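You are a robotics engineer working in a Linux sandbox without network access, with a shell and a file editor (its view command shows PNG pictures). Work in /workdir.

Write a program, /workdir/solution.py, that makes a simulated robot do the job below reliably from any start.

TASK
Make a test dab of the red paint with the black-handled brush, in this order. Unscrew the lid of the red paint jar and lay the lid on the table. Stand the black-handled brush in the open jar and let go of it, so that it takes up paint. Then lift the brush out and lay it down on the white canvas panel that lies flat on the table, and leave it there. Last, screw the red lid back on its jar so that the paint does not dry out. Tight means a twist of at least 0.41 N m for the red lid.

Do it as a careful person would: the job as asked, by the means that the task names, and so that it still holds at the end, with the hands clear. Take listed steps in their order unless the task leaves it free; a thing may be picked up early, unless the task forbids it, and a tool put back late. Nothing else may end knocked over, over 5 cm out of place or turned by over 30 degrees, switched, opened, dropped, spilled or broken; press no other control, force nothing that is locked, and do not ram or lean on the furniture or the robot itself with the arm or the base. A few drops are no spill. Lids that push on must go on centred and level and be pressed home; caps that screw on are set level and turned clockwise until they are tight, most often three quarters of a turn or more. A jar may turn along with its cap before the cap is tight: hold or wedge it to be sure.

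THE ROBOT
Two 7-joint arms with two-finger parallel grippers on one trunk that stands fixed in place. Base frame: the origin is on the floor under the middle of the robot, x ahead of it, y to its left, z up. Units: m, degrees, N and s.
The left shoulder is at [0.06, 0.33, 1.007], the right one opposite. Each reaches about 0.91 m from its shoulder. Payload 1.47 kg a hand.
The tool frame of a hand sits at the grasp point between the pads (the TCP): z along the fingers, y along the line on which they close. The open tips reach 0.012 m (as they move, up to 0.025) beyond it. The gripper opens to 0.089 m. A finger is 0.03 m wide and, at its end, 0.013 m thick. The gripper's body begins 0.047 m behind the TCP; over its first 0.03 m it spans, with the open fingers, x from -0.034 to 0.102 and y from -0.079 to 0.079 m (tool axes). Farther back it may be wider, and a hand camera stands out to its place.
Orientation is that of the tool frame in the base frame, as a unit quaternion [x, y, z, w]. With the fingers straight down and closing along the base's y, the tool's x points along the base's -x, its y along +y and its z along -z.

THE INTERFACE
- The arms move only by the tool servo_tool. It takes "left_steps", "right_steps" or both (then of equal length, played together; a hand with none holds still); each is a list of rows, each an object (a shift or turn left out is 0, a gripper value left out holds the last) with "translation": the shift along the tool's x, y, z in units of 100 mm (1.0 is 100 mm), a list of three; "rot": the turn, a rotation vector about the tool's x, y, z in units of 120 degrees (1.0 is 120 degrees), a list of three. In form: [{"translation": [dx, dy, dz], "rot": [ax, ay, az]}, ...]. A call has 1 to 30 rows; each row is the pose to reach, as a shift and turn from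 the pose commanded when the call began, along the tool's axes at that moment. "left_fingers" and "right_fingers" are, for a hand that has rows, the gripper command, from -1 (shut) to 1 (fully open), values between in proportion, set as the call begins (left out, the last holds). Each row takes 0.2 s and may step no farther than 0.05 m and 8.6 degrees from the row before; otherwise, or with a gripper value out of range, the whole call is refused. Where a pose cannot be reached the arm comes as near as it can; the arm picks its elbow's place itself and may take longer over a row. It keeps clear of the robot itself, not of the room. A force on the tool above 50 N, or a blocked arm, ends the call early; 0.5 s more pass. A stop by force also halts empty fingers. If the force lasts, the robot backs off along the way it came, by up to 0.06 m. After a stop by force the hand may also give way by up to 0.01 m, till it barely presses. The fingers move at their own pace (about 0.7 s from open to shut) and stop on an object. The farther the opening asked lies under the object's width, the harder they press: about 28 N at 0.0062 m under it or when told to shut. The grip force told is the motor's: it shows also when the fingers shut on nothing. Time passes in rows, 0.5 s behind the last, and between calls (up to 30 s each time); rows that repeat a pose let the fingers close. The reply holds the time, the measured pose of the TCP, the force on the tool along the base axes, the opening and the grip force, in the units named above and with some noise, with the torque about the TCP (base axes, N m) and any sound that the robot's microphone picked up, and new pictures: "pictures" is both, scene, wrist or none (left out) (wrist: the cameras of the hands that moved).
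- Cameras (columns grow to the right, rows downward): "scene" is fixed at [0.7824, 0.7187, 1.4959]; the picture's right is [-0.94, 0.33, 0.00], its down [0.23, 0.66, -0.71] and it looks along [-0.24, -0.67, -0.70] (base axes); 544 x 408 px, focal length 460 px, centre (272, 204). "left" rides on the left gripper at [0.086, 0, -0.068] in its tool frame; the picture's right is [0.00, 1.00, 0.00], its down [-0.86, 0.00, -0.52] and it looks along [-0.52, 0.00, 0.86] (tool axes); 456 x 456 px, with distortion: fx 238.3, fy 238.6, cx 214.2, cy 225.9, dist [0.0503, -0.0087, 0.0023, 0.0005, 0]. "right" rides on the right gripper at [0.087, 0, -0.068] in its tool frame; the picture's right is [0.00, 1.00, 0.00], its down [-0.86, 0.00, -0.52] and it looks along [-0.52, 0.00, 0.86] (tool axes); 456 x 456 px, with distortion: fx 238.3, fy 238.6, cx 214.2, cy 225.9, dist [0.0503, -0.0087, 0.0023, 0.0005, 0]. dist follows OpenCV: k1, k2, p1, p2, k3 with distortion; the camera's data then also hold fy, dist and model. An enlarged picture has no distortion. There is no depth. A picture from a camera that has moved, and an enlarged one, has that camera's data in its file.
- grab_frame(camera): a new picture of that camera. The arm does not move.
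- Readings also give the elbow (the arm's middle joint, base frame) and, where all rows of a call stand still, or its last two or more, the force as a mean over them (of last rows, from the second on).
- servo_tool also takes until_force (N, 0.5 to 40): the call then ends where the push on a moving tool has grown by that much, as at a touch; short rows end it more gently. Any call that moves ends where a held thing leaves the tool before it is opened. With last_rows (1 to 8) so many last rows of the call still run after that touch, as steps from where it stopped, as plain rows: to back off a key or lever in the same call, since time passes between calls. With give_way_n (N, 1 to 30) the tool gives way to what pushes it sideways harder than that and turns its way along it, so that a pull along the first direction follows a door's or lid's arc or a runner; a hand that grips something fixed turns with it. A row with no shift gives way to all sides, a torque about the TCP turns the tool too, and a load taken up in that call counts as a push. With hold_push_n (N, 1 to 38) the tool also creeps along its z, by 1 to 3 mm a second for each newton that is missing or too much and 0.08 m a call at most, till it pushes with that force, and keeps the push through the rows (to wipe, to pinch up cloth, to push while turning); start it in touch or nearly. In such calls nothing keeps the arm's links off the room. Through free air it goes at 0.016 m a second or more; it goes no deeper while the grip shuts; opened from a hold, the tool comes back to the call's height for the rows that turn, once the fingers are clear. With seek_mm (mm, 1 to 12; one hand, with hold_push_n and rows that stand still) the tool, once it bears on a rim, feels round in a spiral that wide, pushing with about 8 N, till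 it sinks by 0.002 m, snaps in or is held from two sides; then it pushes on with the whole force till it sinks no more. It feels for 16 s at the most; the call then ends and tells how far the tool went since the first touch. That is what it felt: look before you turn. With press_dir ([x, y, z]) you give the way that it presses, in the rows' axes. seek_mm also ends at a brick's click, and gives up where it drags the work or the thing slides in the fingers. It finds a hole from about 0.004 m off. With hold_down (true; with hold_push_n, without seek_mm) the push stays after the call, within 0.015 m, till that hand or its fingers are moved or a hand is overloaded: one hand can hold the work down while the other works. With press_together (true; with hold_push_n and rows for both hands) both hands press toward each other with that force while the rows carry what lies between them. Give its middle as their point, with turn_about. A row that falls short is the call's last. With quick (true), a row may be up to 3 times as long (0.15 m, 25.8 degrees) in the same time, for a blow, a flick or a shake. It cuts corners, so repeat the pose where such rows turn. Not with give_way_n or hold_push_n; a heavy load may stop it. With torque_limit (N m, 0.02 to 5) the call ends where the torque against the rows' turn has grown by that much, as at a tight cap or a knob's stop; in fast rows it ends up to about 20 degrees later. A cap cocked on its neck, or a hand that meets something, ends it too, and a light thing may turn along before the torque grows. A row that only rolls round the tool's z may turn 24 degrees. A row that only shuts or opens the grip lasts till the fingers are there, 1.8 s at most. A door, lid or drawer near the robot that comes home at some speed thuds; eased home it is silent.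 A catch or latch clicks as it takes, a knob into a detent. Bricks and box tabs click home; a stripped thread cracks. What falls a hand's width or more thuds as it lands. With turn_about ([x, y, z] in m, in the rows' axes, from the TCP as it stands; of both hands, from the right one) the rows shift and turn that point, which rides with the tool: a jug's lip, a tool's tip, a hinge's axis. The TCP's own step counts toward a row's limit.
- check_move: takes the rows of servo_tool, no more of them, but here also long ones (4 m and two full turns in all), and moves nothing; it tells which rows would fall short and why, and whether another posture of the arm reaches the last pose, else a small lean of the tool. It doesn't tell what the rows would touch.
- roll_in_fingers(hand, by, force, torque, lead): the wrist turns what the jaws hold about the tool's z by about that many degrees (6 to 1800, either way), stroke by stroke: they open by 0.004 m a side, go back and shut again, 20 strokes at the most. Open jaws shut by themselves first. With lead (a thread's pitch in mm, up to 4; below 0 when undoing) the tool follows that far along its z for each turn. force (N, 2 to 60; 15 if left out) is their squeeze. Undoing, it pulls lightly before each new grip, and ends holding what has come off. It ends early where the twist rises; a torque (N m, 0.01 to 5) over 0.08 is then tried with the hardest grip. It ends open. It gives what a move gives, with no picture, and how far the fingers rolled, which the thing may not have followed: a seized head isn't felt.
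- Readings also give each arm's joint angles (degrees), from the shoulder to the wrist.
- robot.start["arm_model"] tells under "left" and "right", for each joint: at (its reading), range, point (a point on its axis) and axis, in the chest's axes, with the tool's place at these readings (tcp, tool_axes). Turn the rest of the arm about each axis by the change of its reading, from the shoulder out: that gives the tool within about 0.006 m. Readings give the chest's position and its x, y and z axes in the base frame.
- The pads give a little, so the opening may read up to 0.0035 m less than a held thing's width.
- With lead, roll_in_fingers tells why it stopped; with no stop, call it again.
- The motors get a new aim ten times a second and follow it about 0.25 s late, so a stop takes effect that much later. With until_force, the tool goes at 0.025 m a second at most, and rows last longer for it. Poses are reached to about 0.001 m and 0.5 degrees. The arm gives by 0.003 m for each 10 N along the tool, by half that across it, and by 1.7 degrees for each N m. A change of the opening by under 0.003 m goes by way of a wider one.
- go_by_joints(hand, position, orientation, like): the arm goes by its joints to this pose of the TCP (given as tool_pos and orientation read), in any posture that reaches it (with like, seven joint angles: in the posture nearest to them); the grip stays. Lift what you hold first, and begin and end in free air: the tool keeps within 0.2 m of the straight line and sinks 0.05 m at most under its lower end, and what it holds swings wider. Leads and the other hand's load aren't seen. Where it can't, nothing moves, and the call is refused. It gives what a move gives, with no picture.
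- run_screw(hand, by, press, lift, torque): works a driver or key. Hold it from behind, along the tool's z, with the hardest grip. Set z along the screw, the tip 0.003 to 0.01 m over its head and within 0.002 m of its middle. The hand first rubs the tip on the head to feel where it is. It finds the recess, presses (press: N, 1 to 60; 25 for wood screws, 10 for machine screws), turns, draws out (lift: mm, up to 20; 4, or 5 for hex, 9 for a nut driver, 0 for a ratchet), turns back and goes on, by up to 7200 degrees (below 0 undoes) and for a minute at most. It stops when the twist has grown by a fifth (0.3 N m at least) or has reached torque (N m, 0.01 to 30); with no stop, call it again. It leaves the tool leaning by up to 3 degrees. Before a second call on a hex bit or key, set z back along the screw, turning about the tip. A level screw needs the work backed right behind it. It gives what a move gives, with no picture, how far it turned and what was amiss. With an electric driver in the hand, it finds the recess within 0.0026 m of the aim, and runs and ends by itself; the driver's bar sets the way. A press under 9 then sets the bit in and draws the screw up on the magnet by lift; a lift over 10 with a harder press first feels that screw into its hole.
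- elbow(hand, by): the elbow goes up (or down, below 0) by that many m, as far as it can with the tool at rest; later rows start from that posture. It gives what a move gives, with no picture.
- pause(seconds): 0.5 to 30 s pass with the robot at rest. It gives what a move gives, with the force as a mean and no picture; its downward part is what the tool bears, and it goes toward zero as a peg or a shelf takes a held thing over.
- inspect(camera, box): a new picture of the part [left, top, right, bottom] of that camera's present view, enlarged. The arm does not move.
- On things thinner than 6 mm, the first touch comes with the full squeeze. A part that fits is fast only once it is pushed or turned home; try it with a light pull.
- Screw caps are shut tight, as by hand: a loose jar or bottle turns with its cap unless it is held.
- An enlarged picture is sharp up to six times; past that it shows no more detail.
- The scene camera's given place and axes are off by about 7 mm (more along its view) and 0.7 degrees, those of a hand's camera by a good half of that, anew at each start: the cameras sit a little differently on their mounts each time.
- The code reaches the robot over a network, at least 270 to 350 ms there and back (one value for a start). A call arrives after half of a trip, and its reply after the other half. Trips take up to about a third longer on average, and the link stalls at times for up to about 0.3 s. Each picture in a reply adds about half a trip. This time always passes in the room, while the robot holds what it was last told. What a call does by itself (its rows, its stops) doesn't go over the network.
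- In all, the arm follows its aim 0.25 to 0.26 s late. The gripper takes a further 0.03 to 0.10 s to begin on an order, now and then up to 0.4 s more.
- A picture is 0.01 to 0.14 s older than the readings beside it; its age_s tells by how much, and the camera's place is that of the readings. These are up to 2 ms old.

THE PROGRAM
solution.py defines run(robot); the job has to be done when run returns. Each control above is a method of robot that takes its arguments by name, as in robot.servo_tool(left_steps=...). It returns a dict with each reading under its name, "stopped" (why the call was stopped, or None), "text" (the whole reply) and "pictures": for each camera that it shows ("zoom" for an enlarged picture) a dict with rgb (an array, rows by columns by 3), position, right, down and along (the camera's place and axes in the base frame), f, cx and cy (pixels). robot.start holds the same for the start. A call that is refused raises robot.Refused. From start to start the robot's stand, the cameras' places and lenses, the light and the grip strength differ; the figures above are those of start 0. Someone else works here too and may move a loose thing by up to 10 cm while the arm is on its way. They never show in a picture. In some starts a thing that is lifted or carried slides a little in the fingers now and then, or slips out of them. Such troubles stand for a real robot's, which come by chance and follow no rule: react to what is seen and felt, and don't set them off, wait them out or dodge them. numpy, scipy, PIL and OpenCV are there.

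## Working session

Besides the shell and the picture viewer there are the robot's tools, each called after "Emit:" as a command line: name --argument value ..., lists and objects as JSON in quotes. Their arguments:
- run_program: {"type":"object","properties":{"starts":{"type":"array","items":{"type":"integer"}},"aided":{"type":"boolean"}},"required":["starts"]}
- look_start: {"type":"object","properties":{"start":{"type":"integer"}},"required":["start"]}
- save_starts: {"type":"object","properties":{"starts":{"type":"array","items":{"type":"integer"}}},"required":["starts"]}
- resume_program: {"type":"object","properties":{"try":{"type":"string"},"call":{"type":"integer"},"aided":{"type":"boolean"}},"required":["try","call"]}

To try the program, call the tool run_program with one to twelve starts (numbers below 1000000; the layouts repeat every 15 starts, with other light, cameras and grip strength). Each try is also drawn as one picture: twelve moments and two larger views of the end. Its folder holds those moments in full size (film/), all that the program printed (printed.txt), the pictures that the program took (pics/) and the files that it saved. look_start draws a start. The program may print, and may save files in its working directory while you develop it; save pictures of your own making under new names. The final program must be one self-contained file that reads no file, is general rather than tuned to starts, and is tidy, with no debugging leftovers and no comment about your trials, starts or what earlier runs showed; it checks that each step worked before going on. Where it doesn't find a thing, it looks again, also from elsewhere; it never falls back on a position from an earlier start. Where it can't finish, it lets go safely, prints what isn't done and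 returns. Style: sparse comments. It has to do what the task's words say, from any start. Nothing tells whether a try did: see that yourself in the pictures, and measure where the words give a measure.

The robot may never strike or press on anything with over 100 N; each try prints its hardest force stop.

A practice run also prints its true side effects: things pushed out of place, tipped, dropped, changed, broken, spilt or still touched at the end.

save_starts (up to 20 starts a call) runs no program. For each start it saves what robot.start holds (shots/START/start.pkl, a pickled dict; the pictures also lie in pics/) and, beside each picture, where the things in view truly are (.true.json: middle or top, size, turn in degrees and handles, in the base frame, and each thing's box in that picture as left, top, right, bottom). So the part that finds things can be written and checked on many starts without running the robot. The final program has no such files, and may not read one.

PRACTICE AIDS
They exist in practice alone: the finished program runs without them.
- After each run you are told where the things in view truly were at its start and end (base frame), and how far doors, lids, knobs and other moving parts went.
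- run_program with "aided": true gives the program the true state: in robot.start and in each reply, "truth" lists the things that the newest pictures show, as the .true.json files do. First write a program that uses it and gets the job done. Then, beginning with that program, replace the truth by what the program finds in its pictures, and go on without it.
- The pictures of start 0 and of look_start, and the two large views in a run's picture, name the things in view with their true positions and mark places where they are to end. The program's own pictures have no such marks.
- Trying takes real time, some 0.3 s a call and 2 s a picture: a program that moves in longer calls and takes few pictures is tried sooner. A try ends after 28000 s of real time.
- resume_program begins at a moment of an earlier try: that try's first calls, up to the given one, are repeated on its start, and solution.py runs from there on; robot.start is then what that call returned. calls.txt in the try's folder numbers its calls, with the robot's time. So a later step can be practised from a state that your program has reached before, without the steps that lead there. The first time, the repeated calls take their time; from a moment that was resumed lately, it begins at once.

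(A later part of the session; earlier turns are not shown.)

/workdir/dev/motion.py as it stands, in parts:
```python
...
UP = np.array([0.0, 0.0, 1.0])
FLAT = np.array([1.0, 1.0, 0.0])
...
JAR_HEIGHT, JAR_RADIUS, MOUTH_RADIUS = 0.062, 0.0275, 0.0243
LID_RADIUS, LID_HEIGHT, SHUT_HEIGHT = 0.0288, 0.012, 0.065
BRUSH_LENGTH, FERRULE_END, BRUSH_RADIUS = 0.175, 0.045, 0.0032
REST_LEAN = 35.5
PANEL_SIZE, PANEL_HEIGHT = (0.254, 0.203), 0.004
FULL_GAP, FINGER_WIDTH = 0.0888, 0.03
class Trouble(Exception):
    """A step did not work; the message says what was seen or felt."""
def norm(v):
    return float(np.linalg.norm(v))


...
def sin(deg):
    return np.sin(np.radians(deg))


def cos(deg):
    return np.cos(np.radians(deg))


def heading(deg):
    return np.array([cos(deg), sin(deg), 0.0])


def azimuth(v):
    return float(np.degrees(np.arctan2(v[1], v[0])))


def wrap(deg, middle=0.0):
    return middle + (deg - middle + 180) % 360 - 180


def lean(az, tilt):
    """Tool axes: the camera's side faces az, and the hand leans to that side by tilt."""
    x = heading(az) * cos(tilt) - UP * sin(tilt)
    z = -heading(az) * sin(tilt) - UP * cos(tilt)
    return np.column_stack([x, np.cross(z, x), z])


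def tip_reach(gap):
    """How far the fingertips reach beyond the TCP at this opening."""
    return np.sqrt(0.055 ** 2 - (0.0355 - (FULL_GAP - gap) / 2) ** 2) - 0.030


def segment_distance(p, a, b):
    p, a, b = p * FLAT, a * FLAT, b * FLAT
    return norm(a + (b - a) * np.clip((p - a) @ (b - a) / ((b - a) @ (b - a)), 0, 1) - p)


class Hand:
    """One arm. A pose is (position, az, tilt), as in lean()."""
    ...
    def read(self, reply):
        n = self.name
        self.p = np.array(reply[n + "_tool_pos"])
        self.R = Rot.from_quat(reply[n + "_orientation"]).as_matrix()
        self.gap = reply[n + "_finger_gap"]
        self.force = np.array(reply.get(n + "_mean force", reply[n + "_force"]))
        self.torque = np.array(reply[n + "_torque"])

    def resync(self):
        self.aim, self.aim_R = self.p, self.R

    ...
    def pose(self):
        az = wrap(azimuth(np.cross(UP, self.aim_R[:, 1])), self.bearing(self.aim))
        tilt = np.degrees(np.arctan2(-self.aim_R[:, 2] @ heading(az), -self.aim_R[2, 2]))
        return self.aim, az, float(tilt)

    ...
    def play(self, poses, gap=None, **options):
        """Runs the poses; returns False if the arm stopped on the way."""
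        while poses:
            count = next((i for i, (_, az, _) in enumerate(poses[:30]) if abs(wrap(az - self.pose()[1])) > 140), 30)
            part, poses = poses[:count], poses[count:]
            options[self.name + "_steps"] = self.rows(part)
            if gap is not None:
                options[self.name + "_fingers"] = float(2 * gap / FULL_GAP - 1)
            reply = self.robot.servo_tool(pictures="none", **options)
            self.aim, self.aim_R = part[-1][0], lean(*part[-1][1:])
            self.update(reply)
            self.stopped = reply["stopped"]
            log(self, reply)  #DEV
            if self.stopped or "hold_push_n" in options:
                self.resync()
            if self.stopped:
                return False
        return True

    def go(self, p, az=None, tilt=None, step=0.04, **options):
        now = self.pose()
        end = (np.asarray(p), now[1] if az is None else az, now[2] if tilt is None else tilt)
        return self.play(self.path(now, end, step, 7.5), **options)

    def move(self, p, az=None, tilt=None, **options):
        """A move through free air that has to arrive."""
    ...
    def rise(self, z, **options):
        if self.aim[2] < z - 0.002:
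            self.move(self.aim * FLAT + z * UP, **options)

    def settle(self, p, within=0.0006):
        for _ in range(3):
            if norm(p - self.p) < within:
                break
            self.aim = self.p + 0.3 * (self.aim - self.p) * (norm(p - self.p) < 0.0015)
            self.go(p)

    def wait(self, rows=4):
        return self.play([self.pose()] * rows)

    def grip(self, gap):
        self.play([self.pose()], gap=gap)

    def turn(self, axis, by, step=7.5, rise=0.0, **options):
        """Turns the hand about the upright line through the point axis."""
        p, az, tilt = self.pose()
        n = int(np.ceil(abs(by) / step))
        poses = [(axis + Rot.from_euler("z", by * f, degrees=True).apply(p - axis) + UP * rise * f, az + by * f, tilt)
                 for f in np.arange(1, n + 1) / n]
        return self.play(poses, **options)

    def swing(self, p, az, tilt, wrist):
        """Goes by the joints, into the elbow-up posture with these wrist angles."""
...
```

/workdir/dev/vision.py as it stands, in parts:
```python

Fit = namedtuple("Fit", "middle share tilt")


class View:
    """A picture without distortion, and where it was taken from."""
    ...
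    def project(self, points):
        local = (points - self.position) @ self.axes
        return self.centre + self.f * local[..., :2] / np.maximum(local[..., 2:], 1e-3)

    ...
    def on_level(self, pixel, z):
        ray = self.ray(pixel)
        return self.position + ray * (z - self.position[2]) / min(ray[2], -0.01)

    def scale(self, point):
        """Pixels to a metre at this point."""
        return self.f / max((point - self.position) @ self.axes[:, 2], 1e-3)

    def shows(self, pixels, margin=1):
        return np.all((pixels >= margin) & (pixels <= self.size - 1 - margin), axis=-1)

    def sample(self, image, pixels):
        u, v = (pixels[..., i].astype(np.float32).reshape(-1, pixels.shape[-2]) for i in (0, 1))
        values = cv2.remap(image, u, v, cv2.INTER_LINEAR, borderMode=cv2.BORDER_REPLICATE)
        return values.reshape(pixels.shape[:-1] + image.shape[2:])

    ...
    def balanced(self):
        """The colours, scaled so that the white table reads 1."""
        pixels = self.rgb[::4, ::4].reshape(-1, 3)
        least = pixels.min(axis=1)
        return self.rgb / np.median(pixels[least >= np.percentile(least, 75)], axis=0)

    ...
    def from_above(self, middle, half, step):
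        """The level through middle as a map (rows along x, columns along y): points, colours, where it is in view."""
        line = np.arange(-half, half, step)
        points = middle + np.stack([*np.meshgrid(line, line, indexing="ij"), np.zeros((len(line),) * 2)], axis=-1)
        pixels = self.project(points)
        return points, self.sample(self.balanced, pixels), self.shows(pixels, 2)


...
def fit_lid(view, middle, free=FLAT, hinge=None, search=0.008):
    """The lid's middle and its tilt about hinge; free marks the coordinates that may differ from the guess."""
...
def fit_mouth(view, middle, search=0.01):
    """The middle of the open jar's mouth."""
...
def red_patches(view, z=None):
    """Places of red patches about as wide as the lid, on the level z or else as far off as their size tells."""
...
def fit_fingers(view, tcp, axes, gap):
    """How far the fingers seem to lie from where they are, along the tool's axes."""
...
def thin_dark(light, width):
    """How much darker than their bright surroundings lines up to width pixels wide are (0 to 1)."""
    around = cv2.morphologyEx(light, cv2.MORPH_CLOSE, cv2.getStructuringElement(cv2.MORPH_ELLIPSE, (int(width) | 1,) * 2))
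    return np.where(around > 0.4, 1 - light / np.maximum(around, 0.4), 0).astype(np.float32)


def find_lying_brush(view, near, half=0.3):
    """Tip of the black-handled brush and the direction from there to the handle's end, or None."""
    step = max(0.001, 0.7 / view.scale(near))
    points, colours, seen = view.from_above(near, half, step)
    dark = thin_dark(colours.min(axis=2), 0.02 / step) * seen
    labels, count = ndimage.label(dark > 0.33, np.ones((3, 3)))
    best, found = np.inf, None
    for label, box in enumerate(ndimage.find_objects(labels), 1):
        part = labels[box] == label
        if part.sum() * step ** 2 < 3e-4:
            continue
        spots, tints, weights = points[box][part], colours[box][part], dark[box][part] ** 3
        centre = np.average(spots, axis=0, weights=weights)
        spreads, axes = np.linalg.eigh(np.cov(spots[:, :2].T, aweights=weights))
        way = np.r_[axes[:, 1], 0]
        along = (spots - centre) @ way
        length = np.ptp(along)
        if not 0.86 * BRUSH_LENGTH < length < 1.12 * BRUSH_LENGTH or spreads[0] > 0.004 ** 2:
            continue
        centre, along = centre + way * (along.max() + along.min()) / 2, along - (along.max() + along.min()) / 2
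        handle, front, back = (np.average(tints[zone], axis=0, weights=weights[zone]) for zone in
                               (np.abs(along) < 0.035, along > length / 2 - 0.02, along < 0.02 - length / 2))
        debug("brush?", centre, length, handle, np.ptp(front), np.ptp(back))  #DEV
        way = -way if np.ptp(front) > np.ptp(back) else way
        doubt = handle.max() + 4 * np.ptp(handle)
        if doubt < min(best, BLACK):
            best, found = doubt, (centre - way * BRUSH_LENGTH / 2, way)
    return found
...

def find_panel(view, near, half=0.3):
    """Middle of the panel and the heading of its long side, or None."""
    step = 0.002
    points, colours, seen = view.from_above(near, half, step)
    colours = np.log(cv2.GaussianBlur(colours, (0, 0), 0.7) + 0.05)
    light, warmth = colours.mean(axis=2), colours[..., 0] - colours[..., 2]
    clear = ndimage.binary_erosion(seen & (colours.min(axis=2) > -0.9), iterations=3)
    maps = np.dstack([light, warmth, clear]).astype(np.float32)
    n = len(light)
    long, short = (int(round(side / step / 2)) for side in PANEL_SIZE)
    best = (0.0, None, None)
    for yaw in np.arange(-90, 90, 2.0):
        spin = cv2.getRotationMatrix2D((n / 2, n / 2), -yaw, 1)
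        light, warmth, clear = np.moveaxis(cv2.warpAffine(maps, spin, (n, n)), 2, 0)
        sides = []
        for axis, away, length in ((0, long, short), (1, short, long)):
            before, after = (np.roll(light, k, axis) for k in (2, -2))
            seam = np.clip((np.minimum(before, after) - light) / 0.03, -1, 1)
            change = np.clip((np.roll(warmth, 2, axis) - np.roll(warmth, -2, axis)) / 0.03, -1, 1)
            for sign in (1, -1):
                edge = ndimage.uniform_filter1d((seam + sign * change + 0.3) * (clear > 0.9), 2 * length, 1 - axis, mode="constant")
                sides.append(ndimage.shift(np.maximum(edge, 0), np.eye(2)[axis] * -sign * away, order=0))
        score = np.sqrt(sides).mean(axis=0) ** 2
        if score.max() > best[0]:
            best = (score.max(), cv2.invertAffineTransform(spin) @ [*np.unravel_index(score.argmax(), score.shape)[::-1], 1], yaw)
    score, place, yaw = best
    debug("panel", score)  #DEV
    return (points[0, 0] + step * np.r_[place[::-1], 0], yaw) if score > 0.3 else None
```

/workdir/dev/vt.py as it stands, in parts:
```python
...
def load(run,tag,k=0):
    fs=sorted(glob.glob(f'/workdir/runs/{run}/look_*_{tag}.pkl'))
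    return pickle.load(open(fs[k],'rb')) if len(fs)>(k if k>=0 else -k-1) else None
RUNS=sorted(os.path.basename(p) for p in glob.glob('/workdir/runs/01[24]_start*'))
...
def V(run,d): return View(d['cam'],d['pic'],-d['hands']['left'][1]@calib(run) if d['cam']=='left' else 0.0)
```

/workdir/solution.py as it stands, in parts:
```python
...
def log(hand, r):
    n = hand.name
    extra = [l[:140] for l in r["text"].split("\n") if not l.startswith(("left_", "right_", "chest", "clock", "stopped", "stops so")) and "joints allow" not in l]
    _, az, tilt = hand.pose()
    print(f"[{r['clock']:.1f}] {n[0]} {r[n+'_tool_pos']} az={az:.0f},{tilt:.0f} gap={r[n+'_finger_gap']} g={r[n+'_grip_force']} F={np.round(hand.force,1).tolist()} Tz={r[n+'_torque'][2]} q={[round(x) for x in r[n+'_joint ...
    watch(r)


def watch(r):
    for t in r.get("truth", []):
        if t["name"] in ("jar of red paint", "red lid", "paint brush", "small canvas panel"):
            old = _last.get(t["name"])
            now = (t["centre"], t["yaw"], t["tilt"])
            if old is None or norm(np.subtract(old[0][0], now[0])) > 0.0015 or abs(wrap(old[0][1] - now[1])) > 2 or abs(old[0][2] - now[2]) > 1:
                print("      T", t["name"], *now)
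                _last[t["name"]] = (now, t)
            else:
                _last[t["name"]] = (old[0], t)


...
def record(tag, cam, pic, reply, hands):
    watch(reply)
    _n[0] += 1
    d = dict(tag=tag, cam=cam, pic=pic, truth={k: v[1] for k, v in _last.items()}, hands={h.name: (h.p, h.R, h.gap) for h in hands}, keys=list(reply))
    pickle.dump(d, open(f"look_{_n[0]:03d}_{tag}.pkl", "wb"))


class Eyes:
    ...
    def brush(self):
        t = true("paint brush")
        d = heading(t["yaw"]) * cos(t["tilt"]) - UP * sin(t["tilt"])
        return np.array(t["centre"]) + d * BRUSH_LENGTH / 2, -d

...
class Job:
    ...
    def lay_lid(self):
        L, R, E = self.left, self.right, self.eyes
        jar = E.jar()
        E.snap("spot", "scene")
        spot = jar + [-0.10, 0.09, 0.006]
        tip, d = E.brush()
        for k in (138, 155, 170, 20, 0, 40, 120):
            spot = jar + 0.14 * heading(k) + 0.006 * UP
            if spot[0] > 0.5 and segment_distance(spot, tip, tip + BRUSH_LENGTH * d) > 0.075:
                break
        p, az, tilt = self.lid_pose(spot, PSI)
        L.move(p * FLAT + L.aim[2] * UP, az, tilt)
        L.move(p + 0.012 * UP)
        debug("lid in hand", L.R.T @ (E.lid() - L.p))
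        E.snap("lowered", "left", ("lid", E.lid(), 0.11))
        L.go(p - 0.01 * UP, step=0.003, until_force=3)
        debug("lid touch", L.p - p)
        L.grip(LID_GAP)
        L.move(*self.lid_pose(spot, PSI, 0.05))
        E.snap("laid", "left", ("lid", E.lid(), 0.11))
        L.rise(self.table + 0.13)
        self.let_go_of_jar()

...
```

```bash
cd /workdir && cp dev/vision.py tmp/vision_old.py && python3 - <<'E'
s=open('dev/vision.py').read()
a=s.index('def find_lying_brush'); b=s.index('def find_panel')
new='''def find_lying_brush(view, near, half):
    """Middle of the black-handled brush on the level of near and the heading of its tip, or None."""
    step = max(0.001, 0.7 / view.scale(near))
    points, colours, seen = view.from_above(near, half, step)
    shades = np.dstack([thin_dark(channel, 0.02 / step) * seen for channel in cv2.split(colours)])
    dark = shades.max(axis=2)
    labels, _ = ndimage.label(dark > 0.33, np.ones((3, 3)))
    least_tint, found = 0.14, None
    for label, box in enumerate(ndimage.find_objects(labels), 1):
        part = labels[box] == label
        if part.sum() * step ** 2 < 3e-4:
            continue
        spots, weights = points[box][part], dark[box][part] ** 3
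        centre = np.average(spots, axis=0, weights=weights)
        spreads, axes = np.linalg.eigh(np.cov(spots[:, :2].T, aweights=weights))
        way = np.r_[axes[:, 1], 0]
        along = (spots - centre) @ way
        length, midway = np.ptp(along), (along.max() + along.min()) / 2
        if not 0.86 * BRUSH_LENGTH < length < 1.12 * BRUSH_LENGTH or spreads[0] > 0.004 ** 2:
            continue
        along -= midway
        zones = (np.abs(along) < 0.035, along > length / 2 - 0.016, along < 0.016 - length / 2)
        (red, green, blue), front, back = (c / c.mean() for c in (shades[box][part][zone].mean(axis=0) for zone in zones))
        tint = abs(red - green) + max(blue - green, 0)
        debug("brush?", centre, length, tint, np.ptp(front), np.ptp(back))  #DEV
        if tint < least_tint:
            # The bristles are the more colourful end.
            least_tint = tint
            found = Place(centre + midway * way, azimuth(way if np.ptp(front) > np.ptp(back) else -way))
    return found


def standing_brush(jar, toward):
    """Tip and direction of a brush that rests in the jar, leaning toward that heading."""
    way = heading(toward) * sin(REST_LEAN) + UP * cos(REST_LEAN)
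    on_rim = jar + JAR_HEIGHT * UP + (MOUTH_RADIUS - 0.0057) * heading(toward)
    return on_rim - way * (JAR_HEIGHT - 0.004) / way[2], way


def find_standing_brush(view, jar):
    """The heading toward which the brush leans out of the jar, or None."""
    dark = cv2.GaussianBlur(thin_dark(view.brightness, 0.02 * view.scale(jar + 0.1 * UP)), (0, 0), 1.5)
    headings = np.arange(-180, 180, 1.0)
    along = np.linspace(0.085, 0.155, 30)[:, None]
    pixels = view.project(np.array([tip + along * way for tip, way in (standing_brush(jar, h) for h in headings)]))
    scores = ndimage.uniform_filter1d((view.sample(dark, pixels) * view.shows(pixels)).mean(axis=1), 5, mode="wrap")
    debug("standing", scores.max(), headings[scores.argmax()])  #DEV
    return headings[scores.argmax()] if scores.max() > 0.3 else None


def find_held_tip(view, tips, across):
    """Which of these places, listed from the fingers outward, is the held brush's tip; None unless the ground is bright."""
    pixels = view.project(tips[:, None] + np.linspace(-0.009, 0.009, 19)[:, None] * across)
    light = view.sample(view.balanced.min(axis=2), pixels)
    ground = np.minimum(light[:, 0], light[:, -1])
    covered = ndimage.median_filter(light[:, 5:-5].min(axis=1) < 0.65 * ground, 5)
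    end = len(tips) - np.argmax(covered[::-1])
    debug("held tip", end, covered[:end].mean(), ground[max(end - 6, 0):end + 6].min())  #DEV
    clear = covered[:end].mean() > 0.6 and end < len(tips) and ground[max(end - 6, 0):end + 6].min() > 0.4
    return end if clear and view.shows(pixels[end]).all() else None


'''
s=s[:a]+new+s[b:]
s=s.replace('''Fit = namedtuple("Fit", "middle share tilt")''','''Fit = namedtuple("Fit", "middle share tilt")
Place = namedtuple("Place", "middle yaw")''')
s=s.replace('''    debug("panel", score)  #DEV
    return (points[0, 0] + step * np.r_[place[::-1], 0], yaw) if score > 0.3 else None''','''    debug("panel", score)  #DEV
    return Place(points[0, 0] + step * np.r_[place[::-1], 0], yaw) if score > 0.87 else None''')
s=s.replace("def find_panel(view, near, half=0.3):","def find_panel(view, near, half):")
open('dev/vision.py','w').write(s)
E
cat > tmp/t3.py <<'E'
exec(open('/workdir/dev/vt.py').read())
def debug(*a): D.append(a)
for tag,k in (('raised',0),('beside',0),('above',0),('panel',1),('panelnear',0)):
  o=[]
  for run in RUNS:
    d=load(run,tag,k)
    if d is None: continue
    D=[]
    t=d['truth']['paint brush']; p,R,g=d['hands']['left']; v=V(run,d)
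    way=heading(t['yaw'])*cos(t['tilt'])-UP*sin(t['tilt']); tip=R.T@(np.array(t['centre'])+way*BRUSH_LENGTH/2-p); w=R.T@way
    gam=np.degrees(np.arctan2(w[2],w[0])); g0=20 if 'panel' not in tag else 38; depth=0.0032 if g0==20 else 0.007
    pinch=np.array([-0.015,0,tip_reach(0.006)])+depth*np.array([sin(g0),0,-cos(g0)])
    sags=np.arange(80,5,-0.5); tips=pinch+0.122*np.c_[cos(sags),0*sags,sin(sags)]
    e=find_held_tip(v,p+tips@R.T,R[:,1])
    o.append('None' if e is None else f"{gam:.0f}/{sags[e]:.0f}/{1000*norm(tips[e]-tip):.0f}")
  print(tag,' '.join(o))
E
python3 tmp/t3.py
```

```text
raised 21/20/1 21/20/2 21/20/4 21/20/3 None None 21/20/4 None 21/19/4 21/20/5 None None None
beside 18/20/2 18/20/4 19/20/1 19/20/2 19/21/2 19/20/2 19/20/2 19/20/2 18/20/3 19/18/6 19/18/5 19/21/4 19/22/5
above None None None None None None None None None None None None None
panel 40/40/2 43/38/8 43/40/3 42/40/4 42/38/6 42/39/4 39/38/3 41/38/5 42/40/4 42/38/7 42/39/3
panelnear 41/39/2 51/38/21 49/40/13 47/40/12 48/38/16 47/40/11 41/38/6 46/38/13 47/40/9 48/38/15 46/40/9
```

```bash
cd /workdir && cat > dev/job.py <<'E'


PSI = 75.0  # heading along which the right hand reaches for the jar
HOLD_TILT, TURN_TILT = -71.0, 10.0
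LID_DEPTH, LID_GAP = 0.0165, 0.074
SHUT_LEVEL = SHUT_HEIGHT - LID_HEIGHT / 2
PINCH_AT = 0.115  # from the brush's tip
PINCH_CORNER = np.array([-FINGER_WIDTH / 2, 0, tip_reach(2 * BRUSH_RADIUS)])
OVERVIEW = 0.21
TWIST = 0.58  # N m; well above the 0.41 that counts as tight
ATTEMPTS = 5


def lid_pose(middle, az=PSI, above=0.0):
    return middle - LID_DEPTH * lean(az, TURN_TILT)[:, 2] + above * UP, az, TURN_TILT


def pose_for(point, in_tool, az, tilt):
    """The pose that brings a point which rides with the tool to this place."""
    return point - lean(az, tilt) @ in_tool, az, tilt


class Job:
    def __init__(self, robot):
        self.robot = robot
        self.left, self.right = Hand(robot, "left"), Hand(robot, "right")
        self.left.other, self.right.other = self.right, self.left
        self.table = self.left.p[2] - OVERVIEW
        self.camera_shift = np.zeros(3)
        self.chart = None
        self.jar = self.lid = self.brush = self.panel = None  # as last seen on the table
        self.lid_on_jar = None
        self.carried = None
        self.pinch, self.sag = PINCH_CORNER, 0.0
        self.jar_held = self.lid_loosened = self.brush_picked = self.brush_in_jar = self.brush_wet = False

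    # Looking

    def view_of(self, camera, picture):
        record(self, camera, picture)  #DEV
        return View(camera, picture, -self.left.R @ self.camera_shift if camera == "left" else 0.0)

    def look(self, camera="left"):
        reply = self.robot.grab_frame(camera=camera)
        watch(reply)  #DEV
        return self.view_of(camera, reply["pictures"][camera])

    def close_up(self, view, point, size):
        pixel, half = view.project(point), size * view.scale(point) / 2
        if not view.shows(pixel, 8):
            return view
        box = np.r_[np.maximum(pixel - half, 0), np.minimum(pixel + half, view.size)].astype(int)
        reply = self.robot.inspect(camera=view.camera, box=box.tolist())
        return self.view_of(view.camera, reply["pictures"]["zoom"])

    def on_table(self, point, height=0.0):
        return point * FLAT + (self.table + height) * UP

    def red_things(self, view, near, height, other, other_height):
        """Places at this height worth a closer look, the likeliest first; the other red thing is left out."""
        near = self.on_table(near.middle, height)
        places = [near] + sorted(red_patches(view, near[2]), key=lambda place: norm(place - near))[:4]
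        if other is None:
            return places
        known = self.on_table(other.middle, other_height)
        return [place for place in places if norm(view.on_level(view.project(place), known[2]) - known) > 0.035]

    def see_shut_jar(self, view, near):
        """Works before the table's height is known: the lid's size tells how far off it is."""
        for place in red_patches(view)[:6]:
            close = self.close_up(view, place, 0.12)
            fit = fit_lid(close, place, np.ones(3))
            debug("shut jar?", place, fit.middle, fit.share)  #DEV
            if fit.share > 0.7:
                return Place(fit.middle - SHUT_LEVEL * UP, 0.0)
        return None

    def see_jar(self, view, near):
        for place in self.red_things(view, near, JAR_HEIGHT, self.lid, LID_HEIGHT):
            close = self.close_up(view, place, 0.11)
            lid, mouth = fit_lid(close, place, np.ones(3)), fit_mouth(close, place)
            debug("jar?", place, lid.middle, lid.share, mouth.middle, mouth.share)  #DEV
            covered = lid.share > mouth.share and -0.012 < lid.middle[2] - place[2] < 0.015
            fit = lid if covered else mouth
            if fit.share > 0.65:
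                self.lid_on_jar = lid.middle if covered else None
                return Place(self.on_table(fit.middle), near.yaw)
        return None

    def see_jar_and_brush(self, view, near):
        """The jar, with the heading toward which the brush leans if it stands in it."""
        jar = self.see_jar(view, near)
        if jar is None:
            return None
        toward = find_standing_brush(view, jar.middle)
        self.brush_in_jar = toward is not None
        return Place(jar.middle, toward) if self.brush_in_jar else jar

    def see_lid(self, view, near):
        for place in self.red_things(view, near, LID_HEIGHT / 2, self.jar, JAR_HEIGHT):
            fit = fit_lid(self.close_up(view, place, 0.11), place)
            debug("lid?", place, fit.middle, fit.share)  #DEV
            if fit.share > 0.7:
                return Place(fit.middle, 0.0)
        return None

    def see_brush(self, view, near):
        return find_lying_brush(view, self.on_table(near.middle, BRUSH_RADIUS), 0.55 if view.camera == "scene" else 0.32)

    def see_panel(self, view, near):
        panel = find_panel(view, self.on_table(near.middle, PANEL_HEIGHT), 0.6 if view.camera == "scene" else 0.3)
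        return panel and Place(panel.middle, wrap(2 * panel.yaw, 2 * near.yaw) / 2)

    def search(self, what, see, last):
        """Looks down on the last known place, on where the scene camera shows the thing, and then all around."""
        shoulder = self.left.shoulder
        centre = last or self.jar or Place(shoulder + 0.62 * heading(-20), 0.0)

        def places():
            if last:
                yield last
            hint = see(self.look("scene"), centre)
            if hint:
                yield hint
            for bearing, distance in ((-20, 0.62), (5, 0.62), (-45, 0.75), (-20, 0.82), (25, 0.6)):
                yield Place(shoulder + distance * heading(bearing), centre.yaw)

        for place in places():
            az = self.left.bearing(place.middle)
            distance = np.clip(norm((place.middle - shoulder) * FLAT) - 0.12, 0.38, 0.75)
            self.travel(self.on_table(shoulder + distance * heading(az), OVERVIEW), az, -35)
            found = see(self.look(), place)
            debug("search", what, place, found)  #DEV
            if found:
                return found
        raise Trouble(f"the {what} is nowhere to be seen")

    def close_in(self, what, see, place, viewpoint, **options):
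        """Goes to viewpoint(place) and looks, till the thing is seen where it was expected."""
        place = place or self.search(what, see, None)
        for _ in range(4):
            self.travel(*viewpoint(place), **options)
            found = see(self.look(), place)
            debug("close_in", what, place, found)  #DEV
            if found and norm(found.middle - place.middle) < 0.012 and abs(wrap(found.yaw - place.yaw)) < 8:
                return found
            if self.jar_held:
                break
            place = found or self.search(what, see, place)
        raise Trouble(f"the {what} is not where it was seen")

    def look_at_jar(self):
        self.jar = self.close_in("jar", self.see_jar, self.jar,
                                 lambda jar: lid_pose(self.on_table(jar.middle, SHUT_LEVEL), above=0.05), gap=LID_GAP)

    def look_at_lid(self):
        last, self.lid = self.lid, None
        self.lid = self.close_in("lid", self.see_lid, last, lambda lid: lid_pose(lid.middle, above=0.055), gap=LID_GAP)

    # Moving

    def travel(self, p, az, tilt, **options):
        """Takes the left hand to a pose, over whatever stands on the table."""
        left = self.left
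        start, start_az, _ = left.pose()
        if norm((p - start) * FLAT) > 0.03 or abs(wrap(az - start_az)) > 50:
            clear = self.table + (0.19 if self.brush_in_jar else 0.12)
            left.rise(clear)
            if p[2] < clear - 0.003:
                left.move(p * FLAT + clear * UP, az, tilt, **options)
        left.move(p, az, tilt, **options)

    def touch_down(self, p, within, force=2.5):
        """Lowers the left hand till it touches; returns how far above p that was."""
        left = self.left
        left.move(p + within * UP, step=0.025)
        if left.go(p - within * UP, step=0.0025, until_force=force):
            raise Trouble("the hand felt nothing where it should have touched")
        debug("touch", left.p - p)  #DEV
        return left.p[2] - p[2]

    def has(self, thing):
        low, high = (0.051, 0.061) if thing == "lid" else (0.002, 0.011)
        return low < self.left.gap < high

    def check_grip(self, thing):
        if not self.has(thing):
            raise Trouble(f"the {thing} is not in the fingers (opening {self.left.gap * 1000:.0f} mm)")

    # Getting ready

    def survey(self):
        left = self.left
        az = left.bearing(left.p)
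        left.swing(left.p, az, -20, [0, 60, 0])
        self.jar = self.search("jar with the red lid", self.see_shut_jar, None)
        self.table = self.jar.middle[2]
        above = self.jar.middle + OVERVIEW * UP - 0.03 * heading(left.bearing(self.jar.middle))
        self.travel(above, PSI, -15)
        self.chart = self.look()
        self.panel = self.see_panel(self.look("scene"), self.jar)
        self.calibrate(self.free_spot())

    def calibrate(self, spot):
        """Finds the hand camera's true place from the fingers in its picture, and the table's height by touch."""
        left, gap = self.left, 0.05
        corner = np.array([-FINGER_WIDTH / 2, 0, tip_reach(gap)])
        for az in (PSI, PSI + 30, PSI - 40):
            self.travel(*pose_for(spot + 0.04 * UP, corner, az, -25), gap=gap)
            self.camera_shift = np.zeros(3)
            shift, share = fit_fingers(self.close_up(self.look(), left.p + 0.01 * left.R[:, 2], 0.13), left.p, left.R, left.gap)
            debug("fingers", shift, share)  #DEV
            if share > 0.8:
                self.camera_shift = shift
                break
        self.table += self.touch_down(pose_for(spot, corner, az, -25)[0], 0.03)
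        debug("table", self.table)  #DEV
        left.rise(self.table + 0.12)

    def free_spot(self):
        """A place for the lid on bare table, on the side of the jar that the right hand does not need."""
        step = 0.003
        points, colours, seen = self.chart.from_above(self.on_table(self.jar.middle), 0.25, step)
        room = ndimage.distance_transform_edt(seen & (colours.min(axis=2) > 0.45)) * step

        def distance(point):
            return np.linalg.norm((points - point) * FLAT, axis=2)

        for thing, radius in ((self.panel, np.hypot(*PANEL_SIZE) / 2), (self.jar, 0.045)):
            if thing:
                room = np.minimum(room, distance(thing.middle) - radius)
        score = np.minimum(room, 0.085) - 0.1 * distance(self.jar.middle) - 0.05 * distance(self.left.shoulder)
        score[(points - self.jar.middle) @ heading(PSI) < 0.03] = -1
        best = np.unravel_index(score.argmax(), score.shape)
        debug("spot", points[best], room[best])  #DEV
        if room[best] < 0.045:
            raise Trouble("there is no room for the lid beside the jar")
        return points[best]

    # The jar and its lid

    def hold_jar(self):
        """The right hand takes the jar from the side, while the left one watches."""
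        right = self.right
        along = lean(PSI, HOLD_TILT)[:, 2]
        grasp = self.on_table(self.jar.middle, 0.027) - 0.011 * along
        ready = grasp - 0.075 * along
        self.jar_held = True
        right.swing(ready + 0.15 * UP - 0.06 * heading(PSI), PSI, HOLD_TILT, [125, 61, -150])
        right.move(ready, gap=FULL_GAP)
        expected = self.jar.middle
        self.look_at_jar()
        grasp = grasp + (self.jar.middle - expected) * FLAT
        right.move(grasp - 0.05 * along)
        right.move(grasp, until_force=5)
        right.settle(grasp)
        right.grip(0)
        if abs(right.gap - 2 * JAR_RADIUS) > 0.005:
            raise Trouble(f"the jar is not in the right hand (opening {right.gap * 1000:.0f} mm)")
        self.look_at_jar()

    def release_jar(self):
        right = self.right
        if not self.jar_held:
            return
        self.jar_held = False
        if right.pose()[2] < HOLD_TILT + 10 and right.p[2] < self.table + 0.1:
            right.grip(FULL_GAP)
            right.move(right.aim - 0.075 * right.aim_R[:, 2], step=0.02)
            right.move(right.aim - 0.06 * heading(PSI) + 0.15 * UP)
        right.swing(self.on_table(right.shoulder + 0.38 * heading(-25), 0.3), 90, 0, [0, 80, -115])

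    def lid_above_jar(self):
        """Where the lid sits on the held jar, seen from where the left hand is."""
        view, guess = self.look(), self.lid_on_jar
        fit = fit_lid(self.close_up(view, guess, 0.11), guess, np.ones(3), search=0.006)
        debug("lid on jar", fit.middle, fit.share)  #DEV
        if fit.share < 0.65 or norm(fit.middle - guess) > 0.012:
            raise Trouble("the lid is not seen on the jar")
        self.lid_on_jar = fit.middle
        return fit.middle

    def grip_lid(self, az):
        """Takes a fresh, centred hold of the lid on the jar; returns its middle."""
        left = self.left
        left.grip(LID_GAP)
        left.move(*lid_pose(self.lid_on_jar, above=0.03))
        middle = self.lid_above_jar()
        left.move(*lid_pose(middle, az, 0.012))
        left.move(*lid_pose(middle, az), step=0.006, until_force=5)
        left.settle(lid_pose(middle, az)[0])
        left.grip(0)
        self.check_grip("lid")
        return middle

    def lid_comes_off(self):
        """A light pull: a lid that still holds takes the jar and the right hand up with it."""
        left, right = self.left, self.right
        start, before = left.aim, right.p[2]
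        left.go(start + 0.011 * UP, step=0.003)
        debug("pull", right.p[2] - before, left.force)  #DEV
        self.check_grip("lid")
        if right.p[2] - before < 0.0015:
            return True
        left.go(start, step=0.005)
        return False

    def unscrew(self):
        left = self.left
        tight = True
        for stroke in range(10):
            axis = self.grip_lid(PSI - 45)
            if stroke == 0 and self.lid_loosened and self.lid_comes_off():
                break
            self.lid_loosened = True
            if tight:
                left.turn(axis, 30, step=2)
                left.turn(axis, 60, rise=0.0006)
                tight = abs(left.torque[2]) > 0.3
                if tight and stroke:
                    raise Trouble("the lid does not loosen")
            else:
                left.turn(axis, 90, rise=0.0008, torque_limit=0.25)
            if stroke >= 2 and self.lid_comes_off():
                break
        else:
            raise Trouble("the lid does not come off")
        self.carried, self.lid_on_jar = "lid", None
        left.move(left.aim + 0.01 * UP, step=0.01)

    def lay_lid(self):
        left = self.left
        spot = self.free_spot() + LID_HEIGHT / 2 * UP
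        p, az, tilt = lid_pose(spot)
        left.rise(self.table + 0.095)
        left.move(p * FLAT + left.aim[2] * UP, az, tilt)
        self.check_grip("lid")
        self.touch_down(p, 0.012, 3)
        left.grip(LID_GAP)
        self.carried, self.lid = None, Place(spot, 0.0)
        self.look_at_lid()

    def pick_lid(self):
        left = self.left
        self.look_at_lid()
        corner = np.array([FINGER_WIDTH / 2, 0, tip_reach(LID_GAP)])
        p = lid_pose(self.lid.middle)[0]
        p[2] = pose_for(self.on_table(p), corner, PSI, TURN_TILT)[0][2]
        if abs(self.touch_down(p, 0.016)) > 0.005:
            raise Trouble("the fingers touched something above the table")
        left.go(left.p + (tip_reach(2 * LID_RADIUS) - corner[2] + 0.0005) * UP)
        left.grip(0)
        self.check_grip("lid")
        self.carried, middle, self.lid = "lid", self.lid.middle, None
        return left.R.T @ (middle - left.p)

    def seat_lid(self, held):
        """Sets the carried lid level on the jar's neck and lets go of it."""
        left = self.left
        left.move(left.aim + 0.082 * UP, step=0.025)
        guess = left.p + left.R @ held
        fit = fit_lid(self.close_up(self.look(), guess, 0.11), guess, np.ones(3), left.R[:, 1], search=0.006)
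        debug("lid in hand", held, left.R.T @ (fit.middle - left.p), fit.share, fit.tilt)  #DEV
        self.check_grip("lid")
        if fit.share < 0.6 or abs(fit.tilt) > 10 or norm(fit.middle - guess) > 0.006:
            raise Trouble("the lid has slid in the fingers")
        held = left.R.T @ (fit.middle - left.p)
        shut = self.on_table(self.jar.middle, SHUT_LEVEL)
        p = pose_for(shut, held, PSI, TURN_TILT)[0]
        left.move(p * FLAT + left.aim[2] * UP)
        left.settle(p * FLAT + left.aim[2] * UP)
        self.check_grip("lid")
        if self.touch_down(p + 0.004 * UP, 0.012, 3) > 0.0015:
            left.play([left.pose()] * 3, hold_push_n=8, seek_mm=6, press_dir=(left.aim_R.T @ -UP).tolist())
        debug("sunk", left.p - p, left.force)  #DEV
        if (left.p - p)[2] > 0.0055:
            raise Trouble("the lid does not sink onto the neck")
        left.grip(LID_GAP)
        left.resync()
        self.carried, self.lid_on_jar = None, shut + 0.002 * UP

    def screw_tight(self):
        left = self.left
        turned = 0.0
        for stroke in range(9):
            axis = self.grip_lid(PSI + 45)
            if axis[2] > self.table + SHUT_LEVEL + 0.006:
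                raise Trouble("the lid rests on the rim")
            if stroke == 0:
                left.go(left.aim - 0.003 * UP)
            free = left.turn(axis, -90, step=5, rise=-0.0009, torque_limit=0.3)
            turned += PSI + 45 - left.pose()[1]
            debug("turned", turned, left.torque[2])  #DEV
            self.check_grip("lid")
            if not free and turned < 120:
                raise Trouble("the lid jams on the neck")
            if not free and self.last_twist(axis):
                left.grip(LID_GAP)
                return
        raise Trouble("the lid does not get tight")

    def last_twist(self, axis):
        """Turns on in small steps; True once the lid is tight."""
        left, twists = self.left, []
        while left.pose()[1] > PSI - 53:
            left.turn(axis, -2.5, step=1.25)
            twists.append(left.torque[2])
            debug("twist", left.torque[2], self.right.torque[2])  #DEV
            # A twist that has stopped growing means that the jar begins to turn along.
            if twists[-1] > TWIST or len(twists) >= 6 and min(twists[-6:]) > 0.48:
                return True
        return False

    # The brush

    def pinch_brush(self, depth, sag):
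        """Shuts the fingers on a handle that lies depth inside their corner and points sag away from the tool's x."""
        self.left.grip(0)
        self.check_grip("brush")
        self.pinch, self.sag = PINCH_CORNER + depth * np.array([sin(sag), 0, -cos(sag)]), sag
        self.carried, self.brush_picked, self.brush_in_jar = "brush", True, False

    def tip(self, sag=None):
        """The held brush's tip in the tool's axes."""
        sag = self.sag if sag is None else sag
        return self.pinch + PINCH_AT * np.array([cos(sag), 0, sin(sag)])

    def look_at_tip(self):
        left = self.left
        self.check_grip("brush")
        sags = np.arange(80, 5, -0.5)
        end = find_held_tip(self.look(), np.array([left.p + left.R @ self.tip(sag) for sag in sags]), left.R[:, 1])
        debug("sag", self.sag, None if end is None else sags[end])  #DEV
        moved = 0.0 if end is None else sags[end] - self.sag
        self.sag += moved
        return moved

    def lying_pinch(self, brush, above=0.0):
        point = self.on_table(brush.middle, above) + (BRUSH_LENGTH / 2 - PINCH_AT) * heading(brush.yaw)
        return pose_for(point, PINCH_CORNER, brush.yaw, -25)

    def pick_brush(self):
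        left = self.left
        self.brush = self.close_in("black-handled brush", self.see_brush, self.brush,
                                   lambda brush: self.lying_pinch(brush, 0.06), gap=0.05)
        p, az, tilt = self.lying_pinch(self.brush)
        left.move(p + 0.014 * UP, az, tilt, gap=0.028)
        if self.touch_down(p, 0.012) > 0.007:
            raise Trouble("the fingers touched something above the table")
        left.go(left.p + 0.0005 * UP)
        self.pinch_brush(BRUSH_RADIUS, 25)
        left.move(left.aim + 0.03 * UP, step=0.012)
        self.check_grip("brush")

    def put_brush(self, brush):
        """Lays the held brush down at this place."""
        left = self.left
        p, az, tilt = self.laying_pose(brush)
        self.travel(p + 0.03 * UP, az, tilt)
        self.check_grip("brush")
        self.touch_down(p + 0.003 * UP, 0.02, 2)
        left.grip(0.028)
        self.carried, self.brush = None, brush
        left.move(left.aim + 0.05 * UP)

    def laying_pose(self, brush):
        tip = brush.middle + BRUSH_LENGTH / 2 * heading(brush.yaw)
        return pose_for(tip, self.tip(), brush.yaw, -np.clip(self.sag, 20, 48))

    def stand_brush(self):
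        left = self.left
        toward = left.bearing(self.jar.middle) + 80
        way, az = heading(toward), toward - 180
        self.jar = self.close_in("jar", self.see_jar, self.jar, lambda jar: pose_for(
            self.on_table(jar.middle, 0.095) - 0.07 * way, self.tip(), az, 40 - self.sag))
        if abs(self.look_at_tip()) > 8 and not self.brush_wet:
            raise Trouble("the brush has slid in the fingers")
        jar = self.jar.middle

        def tip_at(point):
            return pose_for(point, self.tip(), az, 62 - self.sag)

        left.move(*tip_at(jar + 0.085 * UP))
        self.check_grip("brush")
        left.move(*tip_at(jar + 0.016 * UP - 0.013 * way), step=0.01, until_force=3)
        left.go(*tip_at(jar - 0.006 * UP - 0.017 * way), step=0.002, until_force=1.5)
        debug("tip", left.p + left.R @ self.tip() - jar)  #DEV
        left.grip(0.03)
        self.carried, self.brush_in_jar, self.jar = None, True, Place(jar, toward)
        left.move(left.aim - 0.05 * left.aim_R[:, 2])
        left.wait(10)

    def standing_pinch(self, jar, back=0.0):
        tip, way = standing_brush(jar.middle, jar.yaw)
        corner = PINCH_CORNER + 0.007 * np.array([sin(38), 0, -cos(38)]) + back * UP
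        return pose_for(tip + PINCH_AT * way, corner, jar.yaw - 180, 90 - REST_LEAN - 38)

    def brush_stands(self):
        self.jar = self.close_in("jar", self.see_jar_and_brush, self.jar,
                                 lambda jar: self.standing_pinch(jar, 0.05), gap=0.05)
        self.brush_wet |= self.brush_in_jar
        return self.brush_in_jar

    def take_brush(self):
        """Takes the brush out of the jar, and lets it drip off over the mouth."""
        left, jar = self.left, self.jar
        p, az, tilt = self.standing_pinch(jar)
        left.move(p, az, tilt, step=0.015, gap=0.04)
        left.settle(p)
        self.pinch_brush(0.007, 38)
        self.brush = None
        tip = standing_brush(*jar)[0] + 0.006 * UP + 0.004 * heading(jar.yaw)
        left.move(*pose_for(tip, self.tip(), az, tilt + 6))
        left.move(*pose_for(jar.middle + 0.058 * UP, self.tip(), az, tilt + 6), step=0.01)
        left.wait(20)
        left.move(left.aim + 0.03 * UP, step=0.015)
        self.check_grip("brush")

    def place_on(self, panel):
        """Where the brush is to lie: along the diagonal that points away from the shoulder."""
        bearing = self.left.bearing(panel.middle)
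        slant = np.degrees(np.arctan2(PANEL_SIZE[1], PANEL_SIZE[0]))
        az = min((panel.yaw + turn for turn in (slant, -slant, 180 + slant, 180 - slant)), key=lambda a: abs(wrap(a - bearing)))
        nearer = np.clip(norm((panel.middle - self.left.shoulder) * FLAT) - 0.85, 0, 0.05)
        return Place(panel.middle - nearer * heading(az) + BRUSH_RADIUS * UP, az)

    def lay_brush(self):
        def viewpoint(panel):
            p, az, tilt = self.laying_pose(self.place_on(panel))
            return p + 0.1 * UP - 0.06 * heading(az), az, tilt

        self.panel = self.close_in("panel", self.see_panel, self.panel, viewpoint)
        self.look_at_tip()
        self.put_brush(self.place_on(self.panel))

    def brush_lies_on_panel(self):
        self.brush = self.search("black-handled brush", self.see_brush, self.brush)
        self.panel = self.see_panel(self.look(), self.panel) or self.panel
        ends = self.brush.middle + np.outer([1, -1], heading(self.brush.yaw)) * BRUSH_LENGTH / 2 - self.panel.middle
        inside = np.array(PANEL_SIZE) / 2 - np.abs(ends @ np.array([heading(self.panel.yaw), heading(self.panel.yaw + 90)]).T)
        debug("inside", inside)  #DEV
        return inside.min() > 0

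    # The steps. Each begins from what is seen, so that it can be tried again.

    def open_jar(self):
        if self.chart is None:
            self.survey()
        self.look_at_jar()
        if self.lid_on_jar is None:
            self.look_at_lid()
            return
        self.hold_jar()
        self.unscrew()
        self.lay_lid()

    def dip_brush(self):
        if self.brush_picked and self.brush_stands():
            return
        self.pick_brush()
        self.stand_brush()
        if not self.brush_stands():
            raise Trouble("the brush is not seen standing in the jar")

    def dab(self):
        self.panel = self.panel or self.search("panel", self.see_panel, None)
        if self.brush_stands():
            self.take_brush()
        elif self.brush_lies_on_panel():
            return
        else:
            self.pick_brush()
        self.lay_brush()
        if not self.brush_lies_on_panel():
            raise Trouble("the brush does not lie wholly on the panel")

    def close_jar(self):
        if self.brush_in_jar:
            raise Trouble("the brush still stands in the jar")
        if self.lid is None:
            self.open_jar()
            self.let_go()
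        self.look_at_lid()
        self.look_at_jar()
        if segment_distance(self.lid.middle, self.jar.middle, self.jar.middle - 0.25 * heading(PSI)) < 0.11:
            self.pick_lid()
            self.lay_lid()
            self.look_at_jar()
        self.hold_jar()
        self.seat_lid(self.pick_lid())
        self.screw_tight()

    def let_go(self):
        """Puts down what the left hand carries and takes both hands clear."""
        left = self.left
        left.resync()
        if self.carried:
            left.wait(2)
            carried, self.carried = self.carried if self.has(self.carried) else None, None
            if carried == "lid":
                self.lay_lid()
            elif carried and self.brush_wet:
                self.stand_brush()
            elif carried:
                self.put_brush(self.brush)
        if left.p[2] < self.table + 0.12:
            left.grip(min(max(left.gap + 0.016, 0.03), FULL_GAP) if left.gap < 0.07 else left.gap)
            left.rise(self.table + 0.12)
        self.release_jar()

    def retreat(self):
        left = self.left
        left.rise(self.table + 0.2)
        left.move(self.on_table(left.shoulder + 0.42 * heading(0), 0.26), 0, -10)


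def attempt(job, step):
    """Tries a step till it has worked; returns None then, or else what went wrong last."""
    trouble = None
    for _ in range(ATTEMPTS):
        try:
            step()
            return None
        except (Trouble, job.robot.Refused) as error:
            trouble = error
            print(f"{step.__name__}: {error}")
            debug("TROUBLE", step.__name__, str(error))  #DEV
        finally:
            try:
                job.let_go()
            except (Trouble, job.robot.Refused) as error:
                print(f"let_go: {error}")
                debug("TROUBLE let_go", str(error))  #DEV
    return trouble


def run(robot):
    job = Job(robot)
    steps = {"unscrew the red lid and lay it on the table": job.open_jar,
             "stand the brush in the jar": job.dip_brush,
             "lay the brush on the panel": job.dab,
             "screw the red lid back on": job.close_jar}
    not_done = []
    for name, step in steps.items():
        debug("==", name)  #DEV
        # After a failure only the jar is still shut, so that the paint does not dry out.
        wanted = not not_done or step == job.close_jar and job.lid_loosened
        if not wanted or attempt(job, step):
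            not_done.append(name)
    try:
        job.retreat()
    except (Trouble, robot.Refused) as error:
        print(f"retreat: {error}")
    print("Not done: " + "; ".join(not_done) + "." if not_done else "Done.")
E
cat > dev/aid.py <<'E'


import pickle, inspect as _inspect
_n = [0]
_last = {}
_log = open("log.txt", "w", buffering=1)


def _fmt(x):
    if isinstance(x, Place):
        return f"({np.round(x.middle, 4).tolist()}, {x.yaw:.0f})"
    return np.round(x, 4).tolist() if isinstance(x, np.ndarray) else round(float(x), 4) if isinstance(x, (float, np.floating)) else x


def debug(*a):
    print(" ", *[_fmt(x) for x in a], file=_log)


def log(hand, r):
    n = hand.name
    extra = [l[:140] for l in r["text"].split("\n") if not l.startswith(("left_", "right_", "chest", "clock", "stopped", "stops so")) and "joints allow" not in l]
    _, az, tilt = hand.pose()
    print(f"[{r['clock']:.1f}] {n[0]} {r[n+'_tool_pos']} az={az:.0f},{tilt:.0f} gap={r[n+'_finger_gap']} g={r[n+'_grip_force']} F={np.round(hand.force,1).tolist()} Tz={r[n+'_torque'][2]} q={[round(x) for x in r[n+'_joint angles']]} {(r['stopped'] or '')[11:110]} {extra or ''}", file=_log)
    watch(r)


def watch(r):
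    for t in r.get("truth", []):
        if t["name"] in ("jar of red paint", "red lid", "paint brush", "small canvas panel"):
            old = _last.get(t["name"])
            now = (t["centre"], t["yaw"], t["tilt"])
            if old is None or norm(np.subtract(old[0][0], now[0])) > 0.0005 or abs(wrap(old[0][1] - now[1])) > 2 or abs(old[0][2] - now[2]) > 1:
                print("      T", t["name"], *now, file=_log)
                _last[t["name"]] = (now, t)
            else:
                _last[t["name"]] = (old[0], t)


def record(job, cam, pic):
    _n[0] += 1
    names = [f.function for f in _inspect.stack()[2:] if f.function not in ("look", "close_up", "<lambda>", "close_in", "places")]
    tag = names[0] + ("" if "dist" in pic or pic["rgb"].shape[:2] == (408, 544) and cam == "scene" and pic["f"] < 700 else "-z")
    d = dict(tag=tag, cam=cam, pic=pic, truth={k: v[1] for k, v in _last.items()}, shift=job.camera_shift, table=job.table,
             hands={h.name: (h.p, h.R, h.gap) for h in (job.left, job.right)})
    pickle.dump(d, open(f"look_{_n[0]:03d}_{tag}.pkl", "wb"))
    print(f"  <{_n[0]:03d} {cam} {tag}>", file=_log)
E
cat > dev/build.sh <<'E'
#!/bin/bash
cd /workdir
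if [ "$1" = final ]; then cat dev/motion.py dev/vision.py dev/job.py | grep -v '#DEV$' > solution.py
else cat dev/motion.py dev/vision.py dev/job.py dev/aid.py > solution.py; fi
python3 -m py_compile solution.py && python3 -m pyflakes solution.py 2>/dev/null; wc -l solution.py
E
chmod +x dev/build.sh; dev/build.sh
```

```text
1158 solution.py
```

Emit:
run_program --starts '[1,3]' --aided true

```text
start 1: the program ran to its end; ended at 384 s after 248 calls; force stops 0; side effects: none; picture: runs/015_start1/film.png
truly, at the start (base frame, m): jar of red paint middle [0.65, 0.05, 0.781], turned -90.0 degrees; paint brush middle [0.65, 0.2, 0.753], turned -90.0 degrees; small canvas panel middle [0.68, -0.26, 0.752], turned -90.0 degrees; red lid middle [0.65, 0.05, 0.809], turned -90.0 degrees
truly, at the end (base frame, m): jar of red paint middle [0.65, 0.044, 0.781], turned -79.0 degrees; paint brush middle [0.675, -0.256, 0.757], turned -39.0 degrees; small canvas panel middle [0.68, -0.26, 0.752], turned -90.0 degrees; red lid middle [0.65, 0.044, 0.809], turned -35.0 degrees
truly, parts that move: black turntable turns from 0 (shut) to 360 (open) degrees: -0 at the start, -0 to -0 on the way, -0 at the end
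open_jar: the left hand did not arrive (stopped in row 3 (left hand): the force on the tool changed by as much as was asked (hand on the other arm); the commanded pose now lies on the row's line, as far along as the tool got)
Done.

start 3: the program ran to its end; ended at 356 s after 231 calls; force stops 0; side effects: none; picture: runs/015_start3/film.png
truly, at the start (base frame, m): jar of red paint middle [0.65, 0.15, 0.781], turned -90.0 degrees; paint brush middle [0.65, 0.3, 0.753], turned -90.0 degrees; small canvas panel middle [0.68, -0.16, 0.752], turned -90.0 degrees; red lid middle [0.65, 0.15, 0.809], turned -90.0 degrees
truly, at the end (base frame, m): jar of red paint middle [0.649, 0.149, 0.781], turned -80.0 degrees; paint brush middle [0.683, -0.16, 0.757], turned -39.0 degrees; small canvas panel middle [0.68, -0.161, 0.752], turned -90.0 degrees; red lid middle [0.649, 0.149, 0.809], turned -35.0 degrees
truly, parts that move: black turntable turns from 0 (shut) to 360 (open) degrees: -0 at the start, -0 to -0 on the way, -0 at the end
Done.
```

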